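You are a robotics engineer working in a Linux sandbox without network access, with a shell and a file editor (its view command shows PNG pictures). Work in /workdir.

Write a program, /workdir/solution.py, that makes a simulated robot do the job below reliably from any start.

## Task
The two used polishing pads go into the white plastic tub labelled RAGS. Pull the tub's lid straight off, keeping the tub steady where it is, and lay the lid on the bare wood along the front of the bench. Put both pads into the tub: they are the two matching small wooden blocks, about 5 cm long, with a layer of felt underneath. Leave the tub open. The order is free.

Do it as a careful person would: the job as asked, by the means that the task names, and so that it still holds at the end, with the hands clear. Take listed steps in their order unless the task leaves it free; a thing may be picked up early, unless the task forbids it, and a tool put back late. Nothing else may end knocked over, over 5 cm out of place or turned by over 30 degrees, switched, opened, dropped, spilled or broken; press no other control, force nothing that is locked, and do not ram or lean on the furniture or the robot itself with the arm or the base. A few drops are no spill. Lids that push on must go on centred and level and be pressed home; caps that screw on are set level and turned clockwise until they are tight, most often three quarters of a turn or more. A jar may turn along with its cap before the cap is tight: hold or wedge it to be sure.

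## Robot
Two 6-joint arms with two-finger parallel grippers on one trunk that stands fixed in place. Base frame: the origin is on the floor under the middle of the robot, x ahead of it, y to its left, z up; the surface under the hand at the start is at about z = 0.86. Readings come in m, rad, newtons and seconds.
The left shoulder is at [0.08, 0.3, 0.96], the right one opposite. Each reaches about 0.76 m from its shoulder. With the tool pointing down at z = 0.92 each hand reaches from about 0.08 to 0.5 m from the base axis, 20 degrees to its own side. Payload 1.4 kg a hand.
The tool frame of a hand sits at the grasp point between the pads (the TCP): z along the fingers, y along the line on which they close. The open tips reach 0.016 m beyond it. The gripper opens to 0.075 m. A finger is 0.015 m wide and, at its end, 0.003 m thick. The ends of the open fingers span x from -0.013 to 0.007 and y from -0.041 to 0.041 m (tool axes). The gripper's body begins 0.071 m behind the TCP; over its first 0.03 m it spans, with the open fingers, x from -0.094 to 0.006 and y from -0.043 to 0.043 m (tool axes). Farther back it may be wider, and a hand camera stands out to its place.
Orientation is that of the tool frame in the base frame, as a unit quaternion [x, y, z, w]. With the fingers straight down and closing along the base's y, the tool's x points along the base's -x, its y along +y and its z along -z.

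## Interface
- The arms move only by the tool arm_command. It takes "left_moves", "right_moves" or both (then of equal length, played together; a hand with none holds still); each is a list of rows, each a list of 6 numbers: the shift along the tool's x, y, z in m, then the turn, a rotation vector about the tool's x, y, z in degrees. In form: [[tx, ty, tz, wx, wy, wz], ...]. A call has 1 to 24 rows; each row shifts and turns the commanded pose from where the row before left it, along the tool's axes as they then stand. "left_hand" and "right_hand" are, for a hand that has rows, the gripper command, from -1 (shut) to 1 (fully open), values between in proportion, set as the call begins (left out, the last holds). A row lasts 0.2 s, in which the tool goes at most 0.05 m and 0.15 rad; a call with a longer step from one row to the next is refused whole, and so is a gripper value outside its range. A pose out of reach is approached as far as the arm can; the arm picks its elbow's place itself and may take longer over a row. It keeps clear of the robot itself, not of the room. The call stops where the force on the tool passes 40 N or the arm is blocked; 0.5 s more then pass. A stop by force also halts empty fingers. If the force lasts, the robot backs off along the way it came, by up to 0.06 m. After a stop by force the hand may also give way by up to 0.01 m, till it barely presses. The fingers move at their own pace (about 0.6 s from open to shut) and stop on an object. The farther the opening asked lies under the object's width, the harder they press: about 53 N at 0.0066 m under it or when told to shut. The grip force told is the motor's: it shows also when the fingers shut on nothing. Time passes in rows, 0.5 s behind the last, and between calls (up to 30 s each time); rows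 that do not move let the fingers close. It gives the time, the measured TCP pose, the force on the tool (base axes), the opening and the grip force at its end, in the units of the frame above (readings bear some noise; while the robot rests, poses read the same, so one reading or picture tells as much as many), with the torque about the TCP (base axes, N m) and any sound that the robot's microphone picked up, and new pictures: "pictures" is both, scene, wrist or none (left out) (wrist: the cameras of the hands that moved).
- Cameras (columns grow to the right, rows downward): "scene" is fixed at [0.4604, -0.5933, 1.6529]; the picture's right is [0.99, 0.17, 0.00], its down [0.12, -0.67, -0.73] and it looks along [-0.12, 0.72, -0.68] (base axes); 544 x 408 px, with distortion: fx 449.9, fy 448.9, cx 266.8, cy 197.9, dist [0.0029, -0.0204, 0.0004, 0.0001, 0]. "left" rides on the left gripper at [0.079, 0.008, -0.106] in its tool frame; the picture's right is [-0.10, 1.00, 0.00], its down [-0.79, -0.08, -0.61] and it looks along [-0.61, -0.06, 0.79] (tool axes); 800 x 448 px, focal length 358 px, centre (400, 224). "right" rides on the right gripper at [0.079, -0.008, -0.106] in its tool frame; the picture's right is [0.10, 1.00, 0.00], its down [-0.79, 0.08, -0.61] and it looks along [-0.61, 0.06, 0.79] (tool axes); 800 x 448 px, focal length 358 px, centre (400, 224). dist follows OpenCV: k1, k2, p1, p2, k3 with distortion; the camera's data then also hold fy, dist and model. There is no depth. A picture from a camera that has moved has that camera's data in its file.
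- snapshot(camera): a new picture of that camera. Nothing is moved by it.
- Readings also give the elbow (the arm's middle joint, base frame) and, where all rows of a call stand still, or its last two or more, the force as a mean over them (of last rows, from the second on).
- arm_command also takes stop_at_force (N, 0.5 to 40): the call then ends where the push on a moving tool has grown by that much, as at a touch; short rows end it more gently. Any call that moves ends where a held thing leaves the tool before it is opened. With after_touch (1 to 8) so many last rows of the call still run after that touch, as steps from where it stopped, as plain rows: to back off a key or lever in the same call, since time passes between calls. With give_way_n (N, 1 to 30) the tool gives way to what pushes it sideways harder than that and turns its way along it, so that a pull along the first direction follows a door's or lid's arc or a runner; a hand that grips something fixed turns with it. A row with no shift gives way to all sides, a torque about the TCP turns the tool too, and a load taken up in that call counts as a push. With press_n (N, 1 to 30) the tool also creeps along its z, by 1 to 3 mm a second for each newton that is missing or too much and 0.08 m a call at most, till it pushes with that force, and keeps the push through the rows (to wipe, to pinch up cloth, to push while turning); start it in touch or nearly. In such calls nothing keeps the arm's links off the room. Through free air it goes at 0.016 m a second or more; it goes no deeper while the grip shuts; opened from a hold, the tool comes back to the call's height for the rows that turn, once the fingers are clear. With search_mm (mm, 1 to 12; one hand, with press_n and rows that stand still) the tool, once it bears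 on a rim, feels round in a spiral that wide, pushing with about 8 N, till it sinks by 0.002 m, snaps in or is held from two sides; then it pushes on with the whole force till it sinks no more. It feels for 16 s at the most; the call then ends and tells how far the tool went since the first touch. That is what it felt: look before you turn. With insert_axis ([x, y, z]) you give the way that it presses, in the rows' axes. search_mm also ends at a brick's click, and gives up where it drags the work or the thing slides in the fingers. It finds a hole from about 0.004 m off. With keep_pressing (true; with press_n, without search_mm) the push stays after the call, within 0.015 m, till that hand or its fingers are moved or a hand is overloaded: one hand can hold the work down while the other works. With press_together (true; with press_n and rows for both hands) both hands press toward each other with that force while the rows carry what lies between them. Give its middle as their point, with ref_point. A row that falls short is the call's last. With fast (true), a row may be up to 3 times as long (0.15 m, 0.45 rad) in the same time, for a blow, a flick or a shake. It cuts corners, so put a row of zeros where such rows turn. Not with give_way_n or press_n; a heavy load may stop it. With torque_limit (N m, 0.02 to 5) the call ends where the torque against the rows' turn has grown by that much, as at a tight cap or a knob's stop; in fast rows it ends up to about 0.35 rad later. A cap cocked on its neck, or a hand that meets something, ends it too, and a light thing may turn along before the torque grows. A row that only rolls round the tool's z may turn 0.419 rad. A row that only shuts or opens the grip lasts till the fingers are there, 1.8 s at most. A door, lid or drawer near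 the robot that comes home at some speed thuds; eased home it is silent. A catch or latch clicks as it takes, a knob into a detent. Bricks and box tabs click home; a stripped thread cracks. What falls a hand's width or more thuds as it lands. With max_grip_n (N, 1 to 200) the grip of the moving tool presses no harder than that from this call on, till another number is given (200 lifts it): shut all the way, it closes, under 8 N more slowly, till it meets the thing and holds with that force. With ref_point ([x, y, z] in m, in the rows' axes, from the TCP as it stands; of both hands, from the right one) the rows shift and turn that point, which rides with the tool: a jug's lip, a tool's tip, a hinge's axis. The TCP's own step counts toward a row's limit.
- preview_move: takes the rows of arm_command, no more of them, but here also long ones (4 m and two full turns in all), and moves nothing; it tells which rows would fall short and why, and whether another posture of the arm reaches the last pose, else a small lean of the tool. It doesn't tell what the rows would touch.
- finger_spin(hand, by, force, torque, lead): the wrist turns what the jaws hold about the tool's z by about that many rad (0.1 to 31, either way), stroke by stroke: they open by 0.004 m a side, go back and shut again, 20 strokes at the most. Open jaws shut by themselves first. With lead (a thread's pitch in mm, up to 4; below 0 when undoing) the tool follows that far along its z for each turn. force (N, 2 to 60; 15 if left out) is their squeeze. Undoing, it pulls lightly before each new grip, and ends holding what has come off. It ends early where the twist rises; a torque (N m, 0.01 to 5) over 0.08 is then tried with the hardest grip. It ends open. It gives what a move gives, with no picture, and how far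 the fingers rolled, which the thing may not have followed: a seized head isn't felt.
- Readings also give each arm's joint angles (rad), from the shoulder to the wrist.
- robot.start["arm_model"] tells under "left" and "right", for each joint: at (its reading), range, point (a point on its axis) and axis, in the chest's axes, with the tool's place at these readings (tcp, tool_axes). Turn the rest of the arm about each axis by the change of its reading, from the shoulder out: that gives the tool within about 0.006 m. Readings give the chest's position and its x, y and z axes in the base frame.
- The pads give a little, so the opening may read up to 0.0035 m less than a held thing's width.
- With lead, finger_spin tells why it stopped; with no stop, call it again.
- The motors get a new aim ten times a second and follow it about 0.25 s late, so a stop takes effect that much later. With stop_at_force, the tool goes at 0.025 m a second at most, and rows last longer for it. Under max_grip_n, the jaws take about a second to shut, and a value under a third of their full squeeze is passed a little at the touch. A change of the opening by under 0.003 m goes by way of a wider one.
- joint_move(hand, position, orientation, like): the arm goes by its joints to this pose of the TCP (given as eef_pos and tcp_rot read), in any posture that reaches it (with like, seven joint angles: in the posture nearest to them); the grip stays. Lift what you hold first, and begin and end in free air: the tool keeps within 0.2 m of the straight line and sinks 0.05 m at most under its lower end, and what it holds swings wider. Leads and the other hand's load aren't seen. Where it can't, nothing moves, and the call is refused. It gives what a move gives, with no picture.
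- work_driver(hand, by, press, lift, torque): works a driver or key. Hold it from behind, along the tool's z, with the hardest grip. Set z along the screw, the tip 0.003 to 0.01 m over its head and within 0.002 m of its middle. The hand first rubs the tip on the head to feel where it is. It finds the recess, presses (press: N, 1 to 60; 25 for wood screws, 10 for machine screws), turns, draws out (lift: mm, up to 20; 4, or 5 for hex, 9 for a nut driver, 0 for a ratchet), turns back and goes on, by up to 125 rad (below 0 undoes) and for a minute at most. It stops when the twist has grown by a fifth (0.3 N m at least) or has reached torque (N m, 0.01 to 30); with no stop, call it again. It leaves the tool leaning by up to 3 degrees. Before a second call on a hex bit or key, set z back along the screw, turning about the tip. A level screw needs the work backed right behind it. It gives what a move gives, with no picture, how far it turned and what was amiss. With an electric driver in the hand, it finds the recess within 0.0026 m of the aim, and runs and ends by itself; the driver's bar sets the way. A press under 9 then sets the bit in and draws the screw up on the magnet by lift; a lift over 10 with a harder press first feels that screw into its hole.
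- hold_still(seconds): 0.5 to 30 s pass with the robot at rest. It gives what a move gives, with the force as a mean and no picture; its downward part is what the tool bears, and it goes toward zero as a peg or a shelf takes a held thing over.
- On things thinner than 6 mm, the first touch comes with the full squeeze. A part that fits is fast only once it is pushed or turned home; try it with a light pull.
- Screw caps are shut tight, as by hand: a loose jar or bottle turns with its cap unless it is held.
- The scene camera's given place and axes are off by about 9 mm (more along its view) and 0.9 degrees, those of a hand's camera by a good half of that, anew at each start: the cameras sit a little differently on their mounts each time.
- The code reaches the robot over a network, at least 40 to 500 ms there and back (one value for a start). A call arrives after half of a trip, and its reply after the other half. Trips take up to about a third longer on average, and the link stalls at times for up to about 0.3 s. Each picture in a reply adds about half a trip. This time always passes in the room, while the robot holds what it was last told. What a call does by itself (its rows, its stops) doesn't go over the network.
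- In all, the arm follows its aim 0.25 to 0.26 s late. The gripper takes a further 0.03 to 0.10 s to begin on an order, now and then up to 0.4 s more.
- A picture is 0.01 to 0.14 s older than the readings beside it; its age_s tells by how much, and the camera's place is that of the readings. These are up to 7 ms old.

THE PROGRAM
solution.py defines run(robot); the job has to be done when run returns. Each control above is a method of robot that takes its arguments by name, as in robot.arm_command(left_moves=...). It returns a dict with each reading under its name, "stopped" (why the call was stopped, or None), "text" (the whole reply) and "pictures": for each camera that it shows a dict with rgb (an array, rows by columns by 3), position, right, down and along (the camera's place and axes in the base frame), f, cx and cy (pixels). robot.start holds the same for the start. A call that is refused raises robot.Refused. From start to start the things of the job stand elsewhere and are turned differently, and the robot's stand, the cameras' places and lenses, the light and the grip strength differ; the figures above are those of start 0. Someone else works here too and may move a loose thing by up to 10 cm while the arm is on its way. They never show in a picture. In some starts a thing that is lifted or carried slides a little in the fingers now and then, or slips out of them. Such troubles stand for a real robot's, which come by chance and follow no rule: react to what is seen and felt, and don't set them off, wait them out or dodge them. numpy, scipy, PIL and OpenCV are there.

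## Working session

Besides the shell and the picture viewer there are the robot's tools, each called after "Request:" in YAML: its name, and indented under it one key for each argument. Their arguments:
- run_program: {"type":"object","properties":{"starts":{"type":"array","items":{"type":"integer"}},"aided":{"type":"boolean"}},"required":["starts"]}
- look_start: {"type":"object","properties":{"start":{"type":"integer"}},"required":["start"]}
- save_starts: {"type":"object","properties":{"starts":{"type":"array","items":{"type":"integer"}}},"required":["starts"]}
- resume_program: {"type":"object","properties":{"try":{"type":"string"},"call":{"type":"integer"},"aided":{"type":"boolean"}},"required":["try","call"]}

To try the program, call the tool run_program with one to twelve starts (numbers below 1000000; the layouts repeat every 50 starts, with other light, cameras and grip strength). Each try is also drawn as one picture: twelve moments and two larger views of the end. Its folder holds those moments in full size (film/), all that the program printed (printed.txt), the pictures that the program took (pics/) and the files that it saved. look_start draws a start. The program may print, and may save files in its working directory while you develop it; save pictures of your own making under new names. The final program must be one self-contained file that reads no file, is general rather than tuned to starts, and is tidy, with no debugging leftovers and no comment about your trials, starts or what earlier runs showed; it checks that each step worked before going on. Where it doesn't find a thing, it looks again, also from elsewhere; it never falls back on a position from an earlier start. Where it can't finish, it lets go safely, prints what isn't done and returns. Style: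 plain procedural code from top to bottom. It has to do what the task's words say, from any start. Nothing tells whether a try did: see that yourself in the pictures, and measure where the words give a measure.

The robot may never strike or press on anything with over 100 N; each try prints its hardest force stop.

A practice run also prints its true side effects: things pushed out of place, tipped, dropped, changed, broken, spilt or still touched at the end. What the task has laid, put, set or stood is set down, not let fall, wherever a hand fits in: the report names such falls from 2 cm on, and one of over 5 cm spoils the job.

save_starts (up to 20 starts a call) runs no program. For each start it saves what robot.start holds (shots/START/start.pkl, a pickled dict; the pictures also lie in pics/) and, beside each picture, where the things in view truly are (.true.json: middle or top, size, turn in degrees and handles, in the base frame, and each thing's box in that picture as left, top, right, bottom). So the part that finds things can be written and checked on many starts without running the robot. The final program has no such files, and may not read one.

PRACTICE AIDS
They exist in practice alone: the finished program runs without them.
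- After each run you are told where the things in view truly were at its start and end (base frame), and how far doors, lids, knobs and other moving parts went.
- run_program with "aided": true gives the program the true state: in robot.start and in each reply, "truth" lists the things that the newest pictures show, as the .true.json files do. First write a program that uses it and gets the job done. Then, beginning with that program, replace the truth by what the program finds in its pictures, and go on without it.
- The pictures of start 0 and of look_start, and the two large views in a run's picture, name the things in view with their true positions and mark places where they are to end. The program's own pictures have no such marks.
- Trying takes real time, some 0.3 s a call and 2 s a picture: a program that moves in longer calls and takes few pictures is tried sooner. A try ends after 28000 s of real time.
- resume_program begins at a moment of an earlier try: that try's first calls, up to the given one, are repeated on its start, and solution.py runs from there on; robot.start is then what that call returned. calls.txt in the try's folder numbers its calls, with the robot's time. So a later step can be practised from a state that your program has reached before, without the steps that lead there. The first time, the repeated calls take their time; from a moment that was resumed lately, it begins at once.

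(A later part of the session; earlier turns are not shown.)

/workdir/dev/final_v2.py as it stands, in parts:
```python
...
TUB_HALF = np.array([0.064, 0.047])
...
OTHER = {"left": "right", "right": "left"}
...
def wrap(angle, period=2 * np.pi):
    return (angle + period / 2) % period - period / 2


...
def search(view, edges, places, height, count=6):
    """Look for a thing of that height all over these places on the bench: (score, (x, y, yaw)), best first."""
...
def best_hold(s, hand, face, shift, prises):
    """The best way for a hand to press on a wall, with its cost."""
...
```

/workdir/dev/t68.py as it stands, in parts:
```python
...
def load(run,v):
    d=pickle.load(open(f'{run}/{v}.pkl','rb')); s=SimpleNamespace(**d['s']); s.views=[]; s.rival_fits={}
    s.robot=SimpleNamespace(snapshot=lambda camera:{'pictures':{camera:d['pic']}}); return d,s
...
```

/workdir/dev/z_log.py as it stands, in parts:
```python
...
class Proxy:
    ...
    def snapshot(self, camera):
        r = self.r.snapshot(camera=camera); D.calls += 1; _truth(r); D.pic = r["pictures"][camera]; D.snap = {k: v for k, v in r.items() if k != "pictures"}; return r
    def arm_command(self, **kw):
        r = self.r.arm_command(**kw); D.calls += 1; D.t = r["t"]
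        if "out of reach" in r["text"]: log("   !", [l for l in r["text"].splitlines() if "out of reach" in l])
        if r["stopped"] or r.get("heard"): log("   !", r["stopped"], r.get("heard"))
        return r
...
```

View /workdir/dev/peek94.png

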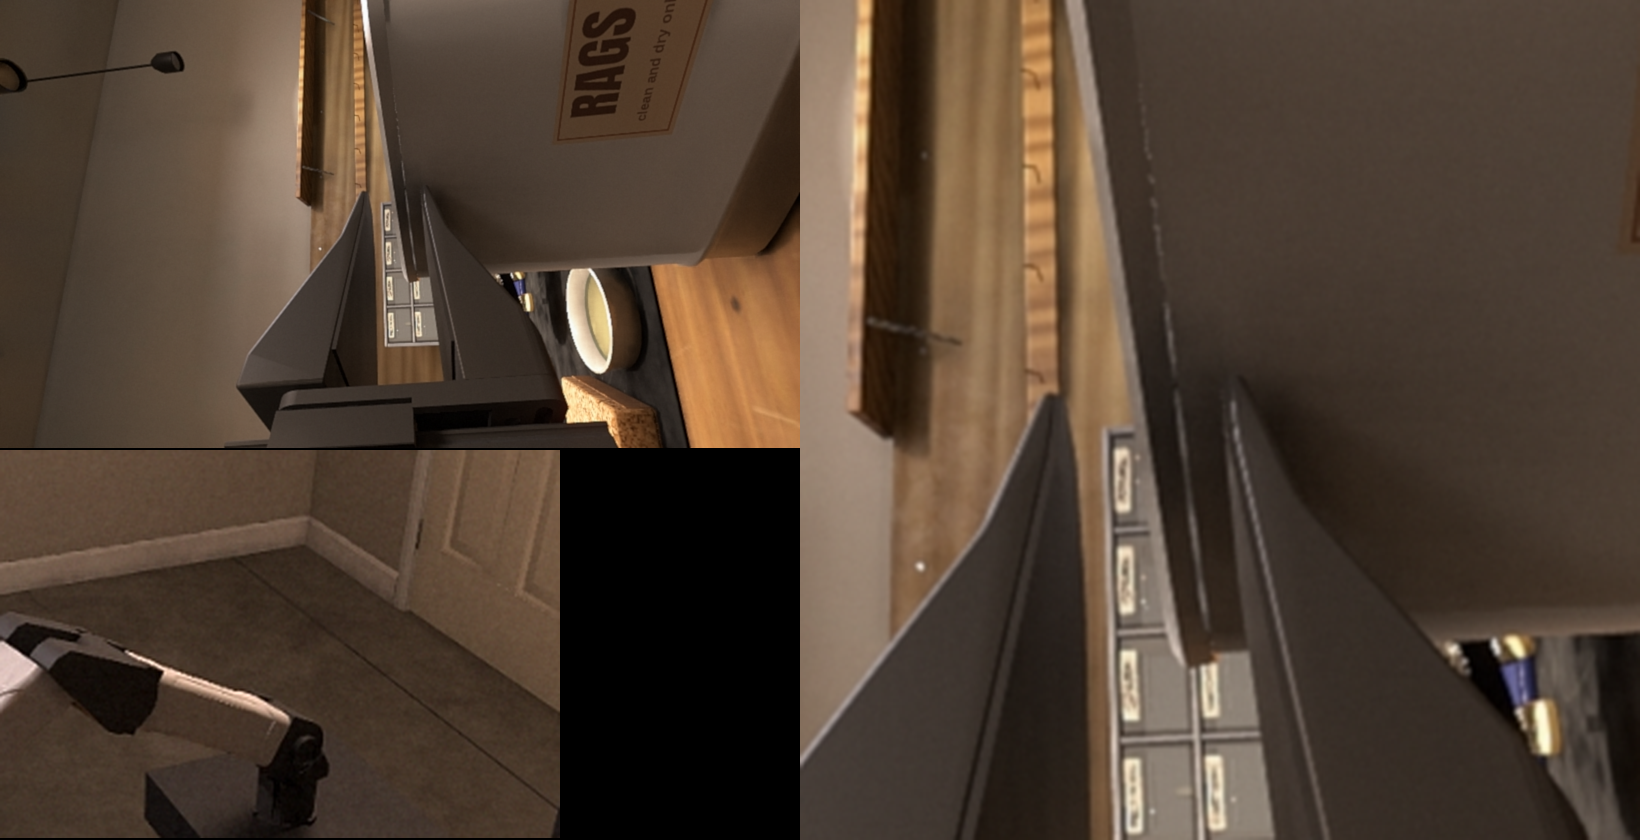

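```bash
cd /workdir && cat > dev/peek.py <<'E'
from PIL import Image
def run(robot):
    r = robot.snapshot(camera="left")
    Image.fromarray(r["pictures"]["left"]["rgb"]).save("peek_left.png")
    raise RuntimeError("inspection only")
E
cp dev/peek.py solution.py
```

```text
(no output)
```

Request:
resume_program:
  try: "079_start94"
  call: 23

```text
start 94: the program crashed; ended at 47 s after 1 calls; force stops 0; side effects: rag tub is still touched; picture: runs/081_start94/film.png
truly, at the start (base frame, m): white tub middle [0.535, 0.038, 0.935], turned -137.0 degrees; bench front strip top [0.505, -0.7, 0.86], turned -90.0 degrees; felt oil pad middle [0.497, -0.323, 0.874], turned -109.0 degrees; felt wax pad middle [0.408, -0.097, 0.874], turned -25.0 degrees; guitar bridge middle [0.695, -0.265, 0.869], turned -10.0 degrees; white tub lid middle [0.535, 0.038, 1.014], turned -137.0 degrees; steel screw dish middle [0.695, -0.165, 0.872], turned -90.0 degrees; green buffing compound bar middle [0.753, -0.318, 0.871], turned -84.0 degrees; pickup selector switch middle [0.75, -0.434, 0.967], turned to -0.0 degrees (shut -22.0, open 22.0); old toothbrush middle [0.765, -0.17, 0.871], turned -88.0 degrees; bone nut blank middle [0.735, 0.045, 0.866], turned -82.0 degrees
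truly, at the end (base frame, m): white tub middle [0.538, 0.036, 0.935], turned -138.0 degrees; bench front strip top [0.505, -0.7, 0.86], turned -90.0 degrees; felt wax pad middle [0.408, -0.097, 0.874], turned -25.0 degrees; white tub lid middle [0.54, 0.034, 1.014], turned -139.0 degrees; bone nut blank middle [0.735, 0.045, 0.866], turned -82.0 degrees; oil dish middle [0.695, 0.13, 0.874], turned -90.0 degrees; steel screw dish middle [0.695, -0.165, 0.872], turned -90.0 degrees; low E tuning key middle [0.799, 0.045, 0.922], turned to -0.0 degrees (shut 0.0, open 360.0); A tuning key middle [0.799, 0.08, 0.914], turned to -0.0 degrees (shut 0.0, open 360.0); D tuning key middle [0.799, 0.115, 0.905], turned to -0.0 degrees (shut 0.0, open 360.0); old toothbrush middle [0.765, -0.17, 0.871], turned -88.0 degrees; sanding block middle [0.715, 0.22, 0.878], turned -2.0 degrees; cork neck rest middle [0.849, -0.075, 0.905], turned -90.0 degrees; guitar bridge middle [0.695, -0.265, 0.869], turned -10.0 degrees; green buffing compound bar middle [0.753, -0.318, 0.871], turned -84.0 degrees; fret hammer middle [0.775, 0.325, 0.87], turned 0.0 degrees
truly, parts that move: pickup selector switch turns from -22 (shut) to 22 (open) degrees: -0 at the start, -0 to -0 on the way, -0 at the end; low E tuning key turns from 0 (shut) to 360 (open) degrees: -0 at the start, -0 to -0 on the way, -0 at the end; A tuning key turns from 0 (shut) to 360 (open) degrees: -0 at the start, -0 to -0 on the way, -0 at the end; D tuning key turns from 0 (shut) to 360 (open) degrees: -0 at the start, -0 to -0 on the way, -0 at the end
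Traceback (most recent call last):
  File "solution.py", line 5, in run
    raise RuntimeError("inspection only")
RuntimeError: inspection only
```

Request:
resume_program:
  try: "079_start94"
  call: 101

```text
start 94: the program crashed; ended at 175 s after 1 calls; force stops 0; side effects: rag tub is still touched; picture: runs/082_start94/film.png
truly, at the start (base frame, m): white tub middle [0.535, 0.038, 0.935], turned -137.0 degrees; bench front strip top [0.505, -0.7, 0.86], turned -90.0 degrees; felt oil pad middle [0.497, -0.323, 0.874], turned -109.0 degrees; felt wax pad middle [0.408, -0.097, 0.874], turned -25.0 degrees; guitar bridge middle [0.695, -0.265, 0.869], turned -10.0 degrees; white tub lid middle [0.535, 0.038, 1.014], turned -137.0 degrees; steel screw dish middle [0.695, -0.165, 0.872], turned -90.0 degrees; green buffing compound bar middle [0.753, -0.318, 0.871], turned -84.0 degrees; pickup selector switch middle [0.75, -0.434, 0.967], turned to -0.0 degrees (shut -22.0, open 22.0); old toothbrush middle [0.765, -0.17, 0.871], turned -88.0 degrees; bone nut blank middle [0.735, 0.045, 0.866], turned -82.0 degrees
truly, at the end (base frame, m): white tub middle [0.537, 0.055, 0.935], turned -144.0 degrees; bench front strip top [0.505, -0.7, 0.86], turned -90.0 degrees; felt oil pad middle [0.497, -0.323, 0.874], turned -109.0 degrees; felt wax pad middle [0.408, -0.097, 0.874], turned -25.0 degrees; white tub lid middle [0.539, 0.052, 1.014], turned -145.0 degrees; bone nut blank middle [0.735, 0.045, 0.866], turned -82.0 degrees; oil dish middle [0.695, 0.13, 0.874], turned -90.0 degrees; low E tuning key middle [0.799, 0.045, 0.922], turned to -0.0 degrees (shut 0.0, open 360.0); A tuning key middle [0.799, 0.08,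 0.914], turned to -0.0 degrees (shut 0.0, open 360.0); steel screw dish middle [0.695, -0.165, 0.872], turned -90.0 degrees; D tuning key middle [0.799, 0.115, 0.905], turned to -0.0 degrees (shut 0.0, open 360.0); sanding block middle [0.715, 0.22, 0.878], turned -2.0 degrees; old toothbrush middle [0.765, -0.17, 0.871], turned -88.0 degrees; cork neck rest middle [0.849, -0.075, 0.905], turned -90.0 degrees; guitar bridge middle [0.695, -0.265, 0.869], turned -10.0 degrees; fret hammer middle [0.775, 0.325, 0.87], turned 0.0 degrees
truly, parts that move: pickup selector switch turns from -22 (shut) to 22 (open) degrees: -0 at the start, -0 to -0 on the way, -0 at the end; low E tuning key turns from 0 (shut) to 360 (open) degrees: -0 at the start, -0 to -0 on the way, -0 at the end; A tuning key turns from 0 (shut) to 360 (open) degrees: -0 at the start, -0 to -0 on the way, -0 at the end; D tuning key turns from 0 (shut) to 360 (open) degrees: -0 at the start, -0 to -0 on the way, -0 at the end
Traceback (most recent call last):
  File "solution.py", line 5, in run
    raise RuntimeError("inspection only")
RuntimeError: inspection only
```

Request:
resume_program:
  try: "079_start144"
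  call: 21

```text
start 144: the program crashed; ended at 45 s after 1 calls; force stops 0; side effects: rag tub is still touched; picture: runs/083_start144/film.png
truly, at the start (base frame, m): white tub middle [0.535, 0.038, 0.935], turned -137.0 degrees; bench front strip top [0.505, -0.7, 0.86], turned -90.0 degrees; felt oil pad middle [0.497, -0.323, 0.874], turned -109.0 degrees; felt wax pad middle [0.408, -0.097, 0.874], turned -25.0 degrees; guitar bridge middle [0.695, -0.265, 0.869], turned -10.0 degrees; pickup screw middle [0.688, -0.165, 0.869], turned -77.0 degrees; white tub lid middle [0.535, 0.038, 1.014], turned -137.0 degrees; steel screw dish middle [0.695, -0.165, 0.872], turned -90.0 degrees; pickup screw middle [0.699, -0.168, 0.869], turned -109.0 degrees; oil dish middle [0.695, 0.13, 0.874], turned -90.0 degrees; green buffing compound bar middle [0.753, -0.318, 0.871], turned -84.0 degrees; old toothbrush middle [0.765, -0.17, 0.871], turned -88.0 degrees
truly, at the end (base frame, m): white tub middle [0.538, 0.035, 0.935], turned -142.0 degrees; bench front strip top [0.505, -0.7, 0.86], turned -90.0 degrees; felt oil pad middle [0.497, -0.323, 0.874], turned -109.0 degrees; felt wax pad middle [0.408, -0.097, 0.874], turned -25.0 degrees; white tub lid middle [0.539, 0.035, 1.014], turned -142.0 degrees; bone nut blank middle [0.735, 0.045, 0.866], turned -82.0 degrees; oil dish middle [0.695, 0.13, 0.874], turned -90.0 degrees; pickup screw middle [0.688, -0.165, 0.869], turned -77.0 degrees; steel screw dish middle [0.695, -0.165, 0.872], turned -90.0 degrees; pickup screw middle [0.699, -0.168, 0.869], turned -109.0 degrees; A tuning key middle [0.799, 0.08, 0.914], turned to -0.0 degrees (shut 0.0, open 360.0); D tuning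 key middle [0.799, 0.115, 0.905], turned to -0.0 degrees (shut 0.0, open 360.0); old toothbrush middle [0.765, -0.17, 0.871], turned -88.0 degrees; sanding block middle [0.715, 0.22, 0.878], turned -2.0 degrees; cork neck rest middle [0.849, -0.075, 0.905], turned -90.0 degrees; guitar bridge middle [0.695, -0.265, 0.869], turned -10.0 degrees
truly, parts that move: A tuning key turns from 0 (shut) to 360 (open) degrees: -0 at the start, -0 to -0 on the way, -0 at the end; D tuning key turns from 0 (shut) to 360 (open) degrees: -0 at the start, -0 to -0 on the way, -0 at the end
Traceback (most recent call last):
  File "solution.py", line 5, in run
    raise RuntimeError("inspection only")
RuntimeError: inspection only
```

```bash
cd /workdir && cp dev/final_v2.py solution.py && python3 - <<'E'
from PIL import Image
import glob
fs=sorted(glob.glob('runs/08[1-3]*/peek_left.png')); print(fs)
W=Image.new('RGB',(1620,720))
for i,f in enumerate(fs):
    W.paste(Image.open(f).crop((340,120,475,300)).resize((540,720),Image.LANCZOS),(540*i,0))
W.save('dev/peek94b.png')
E
```

```text
['runs/081_start94/peek_left.png', 'runs/082_start94/peek_left.png', 'runs/083_start144/peek_left.png']
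```

View /workdir/dev/peek94b.png

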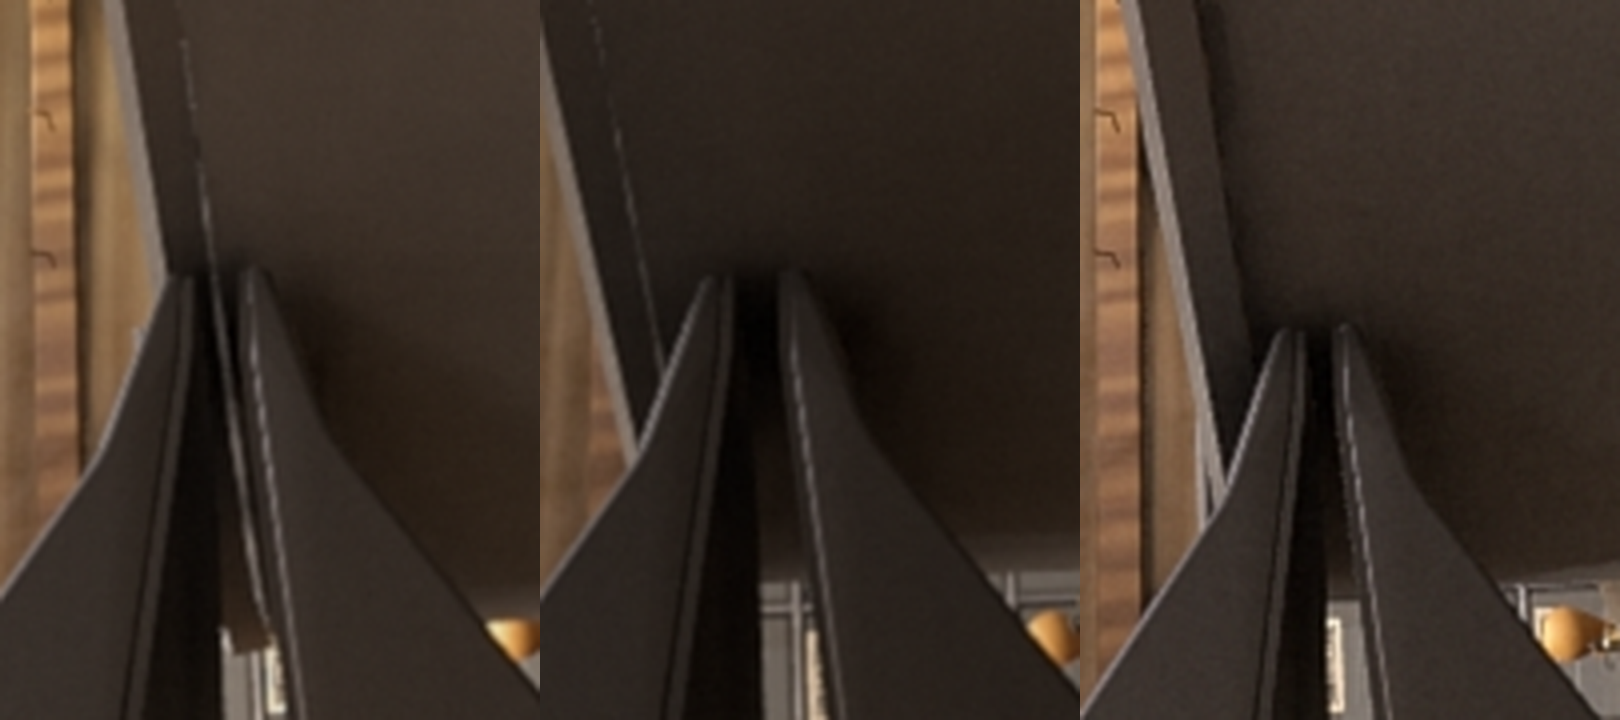

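```bash
cd /workdir && cat > solution.py <<'E'
from PIL import Image
def run(robot):
    for i, w in enumerate((0.011, 0.015, 0.02, 0.026)):
        r = robot.arm_command(left_moves=[[0]*6], left_hand=2 * w / 0.075 - 1, pictures="wrist")
        Image.fromarray(r["pictures"]["left"]["rgb"]).save(f"peek_{i}.png")
        print(w, r["left_eef_pos"], r["left_gripper_width"], r["left_wrist_force"], r.get("heard"))
    raise RuntimeError("inspection only")
E
```

```text
(no output)
```

Request:
resume_program:
  try: "079_start94"
  call: 101

```text
start 94: the program crashed; ended at 179 s after 4 calls; force stops 0; side effects: rag tub is still touched; picture: runs/084_start94/film.png
truly, at the start (base frame, m): white tub middle [0.535, 0.038, 0.935], turned -137.0 degrees; bench front strip top [0.505, -0.7, 0.86], turned -90.0 degrees; felt oil pad middle [0.497, -0.323, 0.874], turned -109.0 degrees; felt wax pad middle [0.408, -0.097, 0.874], turned -25.0 degrees; guitar bridge middle [0.695, -0.265, 0.869], turned -10.0 degrees; white tub lid middle [0.535, 0.038, 1.014], turned -137.0 degrees; steel screw dish middle [0.695, -0.165, 0.872], turned -90.0 degrees; green buffing compound bar middle [0.753, -0.318, 0.871], turned -84.0 degrees; pickup selector switch middle [0.75, -0.434, 0.967], turned to -0.0 degrees (shut -22.0, open 22.0); old toothbrush middle [0.765, -0.17, 0.871], turned -88.0 degrees; bone nut blank middle [0.735, 0.045, 0.866], turned -82.0 degrees
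truly, at the end (base frame, m): white tub middle [0.538, 0.054, 0.935], turned -144.0 degrees; bench front strip top [0.505, -0.7, 0.86], turned -90.0 degrees; felt oil pad middle [0.497, -0.323, 0.874], turned -109.0 degrees; felt wax pad middle [0.408, -0.097, 0.874], turned -25.0 degrees; white tub lid middle [0.54, 0.051, 1.013], turned -145.0 degrees; bone nut blank middle [0.735, 0.045, 0.866], turned -82.0 degrees; oil dish middle [0.695, 0.13, 0.874], turned -90.0 degrees; low E tuning key middle [0.799, 0.045, 0.922], turned to -0.0 degrees (shut 0.0, open 360.0); A tuning key middle [0.799, 0.08, 0.914], turned to -0.0 degrees (shut 0.0, open 360.0); steel screw dish middle [0.695, -0.165, 0.872], turned -90.0 degrees; D tuning key middle [0.799, 0.115, 0.905], turned to -0.0 degrees (shut 0.0, open 360.0); sanding block middle [0.715, 0.22, 0.878], turned -2.0 degrees; old toothbrush middle [0.765, -0.17, 0.871], turned -88.0 degrees; cork neck rest middle [0.849, -0.075, 0.905], turned -90.0 degrees; guitar bridge middle [0.695, -0.265, 0.869], turned -10.0 degrees; fret hammer middle [0.775, 0.325, 0.87], turned 0.0 degrees
truly, parts that move: pickup selector switch turns from -22 (shut) to 22 (open) degrees: -0 at the start, -0 to -0 on the way, -0 at the end; low E tuning key turns from 0 (shut) to 360 (open) degrees: -0 at the start, -0 to -0 on the way, -0 at the end; A tuning key turns from 0 (shut) to 360 (open) degrees: -0 at the start, -0 to -0 on the way, -0 at the end; D tuning key turns from 0 (shut) to 360 (open) degrees: -0 at the start, -0 to -0 on the way, -0 at the end
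0.011 [0.5268, 0.1136, 0.9894] 0.0114 [-3.5, 5.4, 0.7] None
0.015 [0.5269, 0.1135, 0.9906] 0.0152 [-4.4, 5.3, 1.2] None
0.02 [0.5267, 0.1138, 0.992] 0.0201 [-4.1, 4.7, -0.4] None
0.026 [0.5269, 0.1141, 0.9937] 0.0262 [-5.2, 5.2, 0.3] None
Traceback (most recent call last):
  File "solution.py", line 7, in run
    raise RuntimeError("inspection only")
RuntimeError: inspection only
```

```bash
cd /workdir && cp dev/final_v2.py solution.py && cat runs/084*/printed.txt | head -5; python3 - <<'E'
from PIL import Image
import glob
fs=sorted(glob.glob('runs/084*/peek_?.png')); print(fs)
W=Image.new('RGB',(1800,600))
for i,f in enumerate(fs):
    W.paste(Image.open(f).crop((320,110,470,310)).resize((450,600),Image.LANCZOS).point(lambda v:min(255,int(255*(v/255)**0.6))),(450*i,0))
W.save('dev/peek94c.png')
E
```

```text
0.011 [0.5268, 0.1136, 0.9894] 0.0114 [-3.5, 5.4, 0.7] None
0.015 [0.5269, 0.1135, 0.9906] 0.0152 [-4.4, 5.3, 1.2] None
0.02 [0.5267, 0.1138, 0.992] 0.0201 [-4.1, 4.7, -0.4] None
0.026 [0.5269, 0.1141, 0.9937] 0.0262 [-5.2, 5.2, 0.3] None
Traceback (most recent call last):
['runs/084_start94/peek_0.png', 'runs/084_start94/peek_1.png', 'runs/084_start94/peek_2.png', 'runs/084_start94/peek_3.png']
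```

View /workdir/dev/peek94c.png

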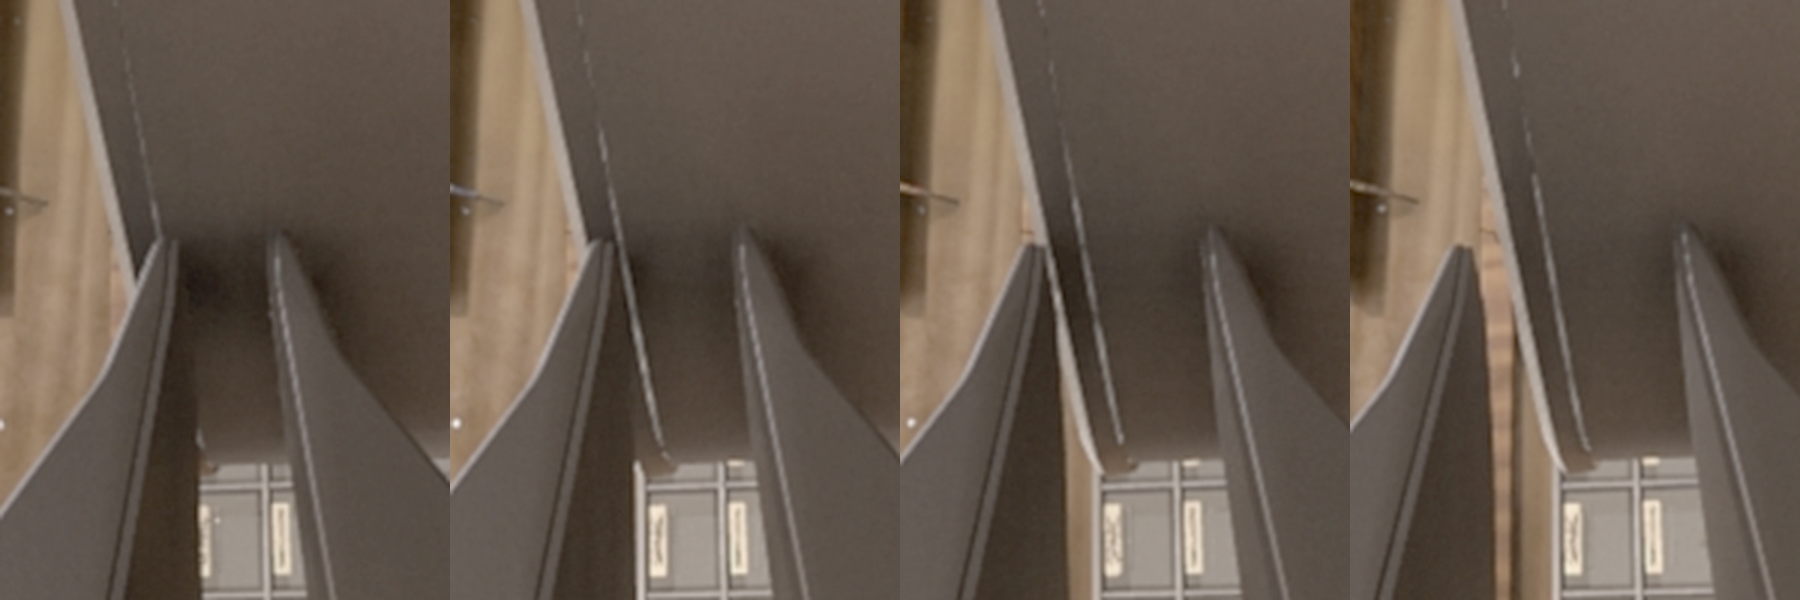

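```bash
cd /workdir && python3 - <<'E'
from PIL import Image
W=Image.new('RGB',(1600,896))
for i,f in enumerate(['runs/079_start94/v04.png','runs/079_start94/v06.png','runs/079_start94/v12.png','runs/079_start144/v06.png']):
    W.paste(Image.open(f),(800*(i%2),448*(i//2)))
W.save('dev/peek94d.png')
E
grep -n "def shut_tub_edges" -B32 -A22 src/c_vision.py; grep -n "def sight(" -A50 src/e_looks.py src/c_vision.py | cut -d- -f3- | head -110
```

```text
83-        arc = heading((np.arange(counts[2]) + 0.5) / counts[2] * np.pi / 2)
84-        along = 1 - (2 * np.arange(counts[side % 2]) + 1) / counts[side % 2]
85-        out = np.vstack([arc, np.tile([0, 1, 0], (len(along), 1))])
86-        core = np.vstack([np.tile([a, b, height], (len(arc), 1)), np.outer(along, [a, 0, 0]) + [0, b, height]])
87-        points.append((core + corner * out) @ spin(2, side * np.pi / 2).T)
88-        normals.append(out @ spin(2, side * np.pi / 2).T)
89-    return np.vstack(points), np.vstack(normals)
90-
91-
92-def prism_edges(eye, loops, body, heights, counts=(14, 9, 5)):
93-    """Points and directions of the edges that an upright body shows to the eye.
94-
95-    Each loop is (half sizes, corner radius, height, whether its far side shows from above).
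96-    """
97-    edges = []
98-    for half, corner, height, on_top in loops:
99-        points, normals = rounded_loop(half, corner, height, counts)
100-        shows = (((eye - points) * normals).sum(1) > 0.01) | (on_top and eye[2] > height + 0.012)
101-        edges.append(np.hstack([points, np.cross(UP, normals)])[shows])
102-    points = rounded_loop(*body, 0, (1, 1, 30))[0]
103-    bearing = wrap(np.arctan2(*(points - eye)[:, 1::-1].T) - np.arctan2(-eye[1], -eye[0]))
104-    for flank in (bearing.argmin(), bearing.argmax()):
105-        edges.append(np.r_[points[flank], UP] + np.outer(heights, [0, 0, 1, 0, 0, 0]))
106-    edges = np.vstack(edges)
107-    return edges[:, :3], edges[:, 3:]
108-
109-
110-def tub_edges(eye, top):
111-    foot = [((0.0646, 0.0462), 0.0178, 0.0232, False), ((0.0622, 0.0452), 0.018, 0, False)]
112-    return prism_edges(eye, top + foot, ((0.0628, 0.0452), 0.012), np.linspace(0.03, 0.142, 20))
113-
114-
115:def shut_tub_edges(eye):
116-    return tub_edges(eye, [(LID_HALF, 0.022, TUB_HEIGHT + LID_THICKNESS, True), (LID_HALF, 0.022, TUB_HEIGHT, False)])
117-
118-
119-def open_tub_edges(eye):
120-    return tub_edges(eye, [(TUB_HALF, 0.018, TUB_HEIGHT, True), (TUB_HALF - 0.003, 0.015, TUB_HEIGHT, True)])
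121-
122-
123-def lid_edges(eye):
124-    return prism_edges(eye, [(LID_HALF, 0.022, LID_THICKNESS, True)], (LID_HALF, 0.022), [0.003])
125-
126-
127-def pad_edges(eye):
128-    half = PAD_SIZE[:2] / 2
129-    loops = [(half - 0.001, 0.003, PAD_SIZE[2] - 0.001, True), (half, 0.002, 0.005, False), (half, 0.002, 0, False)]
130-    return prism_edges(eye, loops, (half, 0.003), np.linspace(0.007, 0.024, 5), (9, 6, 1))
131-
132-
133-def finger_edges(opening):
134-    """Points and directions along the fingers' outline as their own camera sees it, in tool axes."""
135-    corners = np.array([[-0.0306, 0, -0.021], [-0.0165, 0, 0.0011], [-0.0042, 0, 0.0148], [0.0076, 0, 0.0157],
136-                        [0.0079, 0.0021, 0.0129], [0.0079, 0.0068, -0.0132], [0.0079, 0.016, -0.0355]])
137-    points, directions = [], []
src/e_looks.py:39:def sight(s, hand, view, edges, guesses, reach=0.02, shifts=0, again=False):
    """The likeliest fit of an outline in a hand's view: its score and the tool's pose in the thing's axes.

    One view may suit several fits. Looking again from close by, a fit counts with its like in the view before.
    """
    eye, axes = s.mount[hand]
    maps = edge_maps(view, 3)
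    fits = []
    for guess in guesses:
        camera = camera_at(view, guess)
        rough = rough_fits(view, maps, edges, camera, reach, 3, [-0.08, -0.03, 0.03, 0.08], shifts)
        for _, step in sorted(rough, key=lambda fit: -fit[0])[:max(4, 12 // len(guesses))]:
            score, step = fit_camera(view, edges, camera, step, (7, 5, 4, 3, 2, 2), (0.07, 0.025))
            fits.append((score, nudged(camera, step)))
    merits = np.array([score for score, _ in fits])
    offsets = np.array([t for _, (t, _) in fits]) - camera_at(view, np.mean(guesses, 0))[0]
    if again:
        earlier_merits, earlier_offsets = s.rival_fits[hand]
        merits += (earlier_merits - 6 * length(offsets[:, None] - earlier_offsets)).max(1)
    else:
        merits -= length(offsets)
    s.rival_fits[hand] = merits, offsets - offsets[merits.argmax()]
    score, (t, R) = fits[merits.argmax()]
    return score, (t - R @ axes.T @ eye, R @ axes.T)


def seen_place(s, hand, relative):
    """The (x, y, yaw) of a thing, from the tool's pose in its axes and the arm's readings."""
    p, R = tool_pose(s, hand)
    M = R @ relative[1].T
    yaw = np.arctan2(M[1, 0] - M[0, 1], M[0, 0] + M[1, 1])
    return np.r_[(p - spin(2, yaw) @ relative[0])[:2], yaw]


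def note_error(s, hand, thing, relative):
    """Remember how far a hand truly is from its readings, given its pose in a thing's axes."""
    p, R = tool_pose(s, hand)
    s.error[hand] = on_bench(thing) + spin(2, thing[2]) @ relative[0] - p, spin(2, thing[2]) @ relative[1] @ R.T


def nearby(thing, span):
    offsets = np.linspace(-span, span, 2 * round(span / 0.018) + 1)
    return thing + np.column_stack(combinations(offsets, offsets, 0))


def sight_tub(s, hands, edges, span, least=TUB_SCORE, again=False):
    """Find the tub with the hands' cameras within span of where it is expected; returns how far off it was."""
    relatives = {}
    for hand in hands:
        view = take_view(s, hand, on_bench(s.tub, TUB_HEIGHT))
        score, relatives[hand] = sight(s, hand, view, edges, nearby(s.tub, span), 0.028, again=again)
```

View /workdir/dev/peek94d.png

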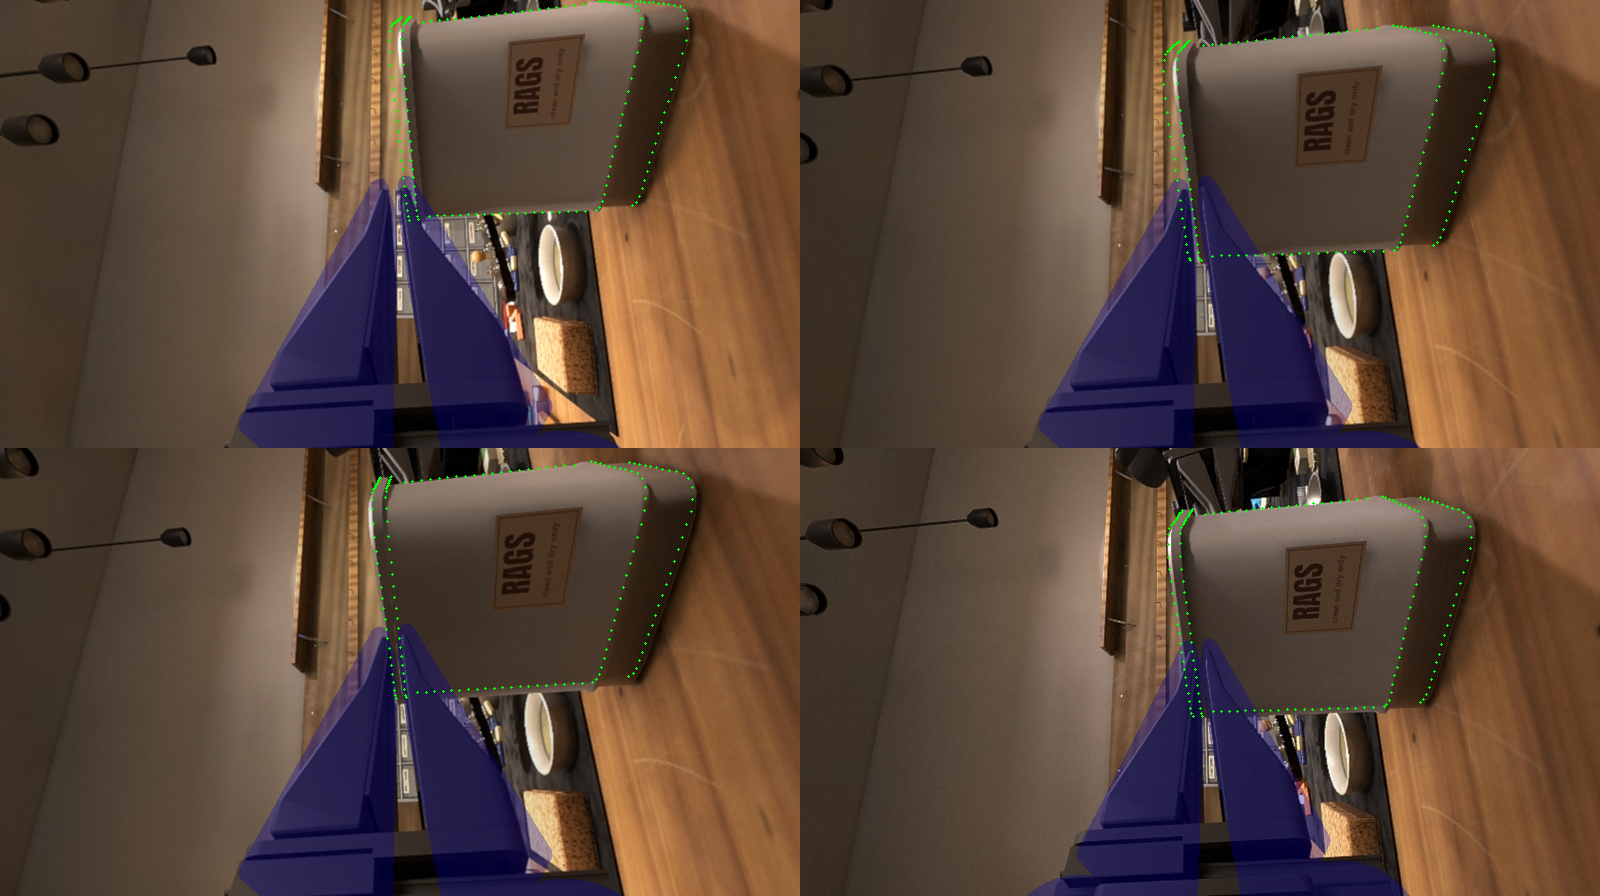

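```bash
cd /workdir && python3 - <<'E'
import glob,re,os,collections
c=collections.Counter(); late=[]
for d in sorted(glob.glob('runs/0[3-7]*_start*')):
    f=d+'/log.txt'
    if not os.path.exists(f) or int(d[5:8])<40: continue
    L=open(f).read().splitlines(); n=0
    for i,l in enumerate(L):
        if re.search(r'grip \w+ 0.011 ->',l): n+=1
        if 'pop' in l and '!' in l:
            nxt=L[i+1]
            if re.search(r'grip \w+ 0.011 ->',nxt): n+=1
            m=re.search(r'grip \w+ ([\d.]+) ->',nxt)
            c[(n,m.group(1) if m else 'other')]+=1
            if n>1: late.append((d[5:],n))
            break
print(sorted(c.items())); print(late)
E
ls shots | wc -l; ls shots/44 shots/44/pics 2>/dev/null; cat > dev/alt.py <<'E'
import sys,pickle,json,glob
sys.path.insert(0,'/workdir/dev')
import numpy as np
import final_v2 as m
from types import SimpleNamespace
from multiprocessing import Pool
def one(k):
    fs=glob.glob(f'/workdir/shots/{k}/**/*scene*.true.json',recursive=True)
    if not fs: return k,None
    t=json.load(open(fs[0])); t=t if isinstance(t,list) else t.get('things',t)
    tub=[x for x in t if x['name']=='white tub']; st=[x for x in t if 'strip' in x['name']]
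    if not tub or not st: return k,None
    start=pickle.load(open(f'/workdir/shots/{k}/start.pkl','rb'))
    s=SimpleNamespace(tub=np.r_[tub[0]['centre'][:2],np.radians(tub[0]['yaw'])],strip=(st[0].get('top') or st[0]['centre'])[0],pads=[])
    out=[]
    for hand in m.SIDE:
        for face in range(4):
            best=min(m.best_hold(s,hand,face,sh*(m.TUB_HALF[1-face%2]-0.036),True)[0]+m.best_hold(s,m.OTHER[hand],face+2,-sh*(m.TUB_HALF[1-face%2]-0.036),False)[0]+0.4*sh**2 for sh in (-1,-.5,0,.5,1))
            out.append((round(float(best),1),hand[0],int(np.degrees(m.wrap(s.tub[2]+face*np.pi/2)))))
    return k,sorted(out)[:3]
with Pool(4) as p:
    for k,o in p.map(one,range(50)): print(k,o)
E
timeout 500 python3 dev/alt.py
```

```text
[((1, '0.011'), 41), ((1, '0.015'), 39), ((1, '0.02'), 10), ((2, '0.011'), 2), ((2, '0.015'), 3), ((17, '0.011'), 1)]
[('045_start1', 2), ('056_start24', 2), ('056_start8', 2), ('057_start51', 2), ('077_start172', 2), ('079_start94', 17)]
30
0 None
1 None
2 [(0.5, 'r', 94), (1.6, 'l', -86), (51.7, 'l', 3)]
3 None
4 None
5 [(0.2, 'r', 94), (11.3, 'l', -86), (46.5, 'l', 3)]
6 None
7 [(0.2, 'r', 93), (3.9, 'l', -87), (39.3, 'l', 3)]
8 None
9 None
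10 None
11 None
12 None
13 None
14 [(0.1, 'r', 78), (3.2, 'l', -100), (27.0, 'l', -11)]
15 None
16 [(0.5, 'r', 72), (8.2, 'l', -18), (13.8, 'l', -108)]
17 None
18 None
19 [(0.2, 'l', -73), (3.4, 'r', 106), (9.7, 'r', 16)]
20 [(0.2, 'r', 71), (5.5, 'l', -18), (219.1, 'r', -18)]
21 None
22 None
23 None
24 [(2.8, 'r', 40), (3.4, 'l', -49), (7.9, 'r', 131)]
25 [(2.2, 'l', -81), (3.4, 'r', 99), (14.4, 'r', 9)]
26 None
27 None
28 None
29 None
30 None
31 None
32 None
33 None
34 None
35 None
36 None
37 None
38 None
39 None
40 None
41 None
42 None
43 None
44 None
45 None
46 None
47 None
48 None
49 None
```

```bash
cd /workdir && cat > dev/alt.py <<'E'
import sys,pickle,json,glob,re
sys.path.insert(0,'/workdir/dev')
import numpy as np
import final_v2 as m
from types import SimpleNamespace
from multiprocessing import Pool
src={}
for f in sorted(glob.glob('/workdir/runs/0[4-7]*_start*/s*_brace_tub.pkl'),key=lambda f:(f.split('/')[3],-int(re.search(r'/s(\d+)_',f).group(1)))):
    src[int(re.search(r'_start(\d+)',f).group(1))%50]=f
def one(k):
    if k not in src: return k,None
    st=pickle.load(open(src[k],'rb'))[0]
    s=SimpleNamespace(tub=st['tub'],strip=st['strip'],pads=[])
    out=[]
    for hand in m.SIDE:
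        for face in range(4):
            best=min(m.best_hold(s,hand,face,sh*(m.TUB_HALF[1-face%2]-0.036),True)[0]+m.best_hold(s,m.OTHER[hand],face+2,-sh*(m.TUB_HALF[1-face%2]-0.036),False)[0]+0.4*sh**2 for sh in (-1,-.5,0,.5,1))
            out.append((round(float(best),1),hand[0],int(np.degrees(m.wrap(s.tub[2]+face*np.pi/2)))))
    return k,(s.tub[:2].round(2),sorted(out)[:3])
with Pool(4) as p:
    for k,o in p.map(one,range(50)):
        if o: print(k,*o)
E
timeout 500 python3 dev/alt.py; grep -h " plan " runs/0[5-7]*/log.txt | awk '{print $4}' | sort -n | tail -8 | tr '\n' ' '
```

```text
0 [0.51 0.18] [(0.2, 'r', 93), (28.7, 'l', -86), (34.0, 'l', 3)]
1 [0.52 0.08] [(1.6, 'l', -65), (2.8, 'r', 114), (11.0, 'r', 24)]
2 [0.57 0.06] [(0.6, 'r', 94), (1.5, 'l', -85), (53.7, 'l', 4)]
3 [ 0.56 -0.  ] [(0.2, 'l', -72), (3.6, 'r', 107), (8.0, 'r', 17)]
4 [0.53 0.19] [(3.2, 'r', 120), (5.1, 'l', -59), (21.9, 'r', 30)]
5 [0.47 0.12] [(0.3, 'r', 94), (13.9, 'l', -85), (47.9, 'l', 4)]
6 [ 0.55 -0.07] [(0.1, 'l', -79), (3.3, 'r', 100), (31.3, 'r', 10)]
7 [0.56 0.11] [(0.3, 'r', 93), (2.9, 'l', -86), (43.2, 'l', 3)]
8 [0.54 0.14] [(1.7, 'r', 42), (2.2, 'l', -47), (17.0, 'r', 132)]
9 [0.54 0.08] [(0.6, 'r', 56), (3.4, 'l', -33), (149.3, 'l', 56)]
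10 [0.52 0.23] [(0.2, 'r', 101), (23.3, 'l', -78), (42.4, 'l', 11)]
11 [0.48 0.16] [(0.2, 'r', 88), (32.7, 'l', -91), (38.7, 'l', -1)]
12 [0.55 0.14] [(0.5, 'r', 61), (6.9, 'l', -28), (91.0, 'l', 61)]
13 [0.53 0.1 ] [(0.8, 'r', 103), (1.8, 'l', -76), (53.5, 'r', 13)]
14 [0.6  0.07] [(0.1, 'r', 78), (3.3, 'l', -101), (25.9, 'l', -11)]
15 [ 0.46 -0.01] [(3.3, 'r', 56), (6.2, 'l', -33), (168.9, 'l', -123)]
16 [0.49 0.05] [(0.5, 'r', 72), (7.8, 'l', -17), (9.6, 'l', -107)]
17 [0.45 0.2 ] [(0.3, 'r', 77), (22.5, 'l', -12), (255.4, 'l', -102)]
18 [0.51 0.09] [(0.8, 'r', 58), (5.4, 'l', -31), (221.5, 'r', -31)]
19 [0.51 0.01] [(0.6, 'l', -72), (3.2, 'r', 107), (11.4, 'r', 17)]
20 [0.53 0.09] [(0.2, 'r', 72), (6.1, 'l', -17), (194.3, 'l', -107)]
21 [ 0.49 -0.03] [(2.1, 'l', -48), (5.6, 'r', 41), (200.8, 'l', 41)]
22 [0.53 0.26] [(0.6, 'r', 72), (26.4, 'l', -17), (92.3, 'l', 72)]
23 [0.5  0.04] [(1.1, 'r', 65), (5.2, 'l', -24), (191.6, 'l', -114)]
24 [0.53 0.17] [(2.8, 'r', 40), (3.0, 'l', -49), (6.9, 'r', 130)]
25 [ 0.49 -0.  ] [(1.8, 'l', -82), (3.1, 'r', 97), (16.9, 'r', 7)]
26 [0.51 0.13] [(2.7, 'r', 118), (4.4, 'r', 28), (5.2, 'l', -61)]
27 [0.57 0.06] [(0.1, 'r', 75), (5.6, 'l', -104), (22.2, 'l', -14)]
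28 [0.54 0.09] [(0.7, 'r', 100), (1.6, 'l', -79), (58.2, 'r', 10)]
29 [0.52 0.14] [(0.2, 'r', 93), (7.6, 'l', -86), (40.9, 'l', 3)]
32 [0.54 0.13] [(0.6, 'r', 55), (5.7, 'l', -34), (118.6, 'l', 55)]
33 [0.51 0.13] [(1.3, 'r', 48), (4.6, 'l', -41), (135.4, 'r', -41)]
35 [0.54 0.14] [(0.5, 'r', 103), (2.4, 'l', -76), (54.8, 'l', 13)]
36 [0.51 0.16] [(0.3, 'r', 76), (22.5, 'l', -13), (166.1, 'l', -103)]
39 [ 0.53 -0.  ] [(0.5, 'l', -84), (1.5, 'r', 95), (49.2, 'r', 5)]
44 [0.54 0.04] [(1.3, 'l', -47), (1.9, 'r', 42), (115.4, 'r', -47)]
2.74 2.81 2.83 2.86 2.86 3.05 3.19 3.34 
```

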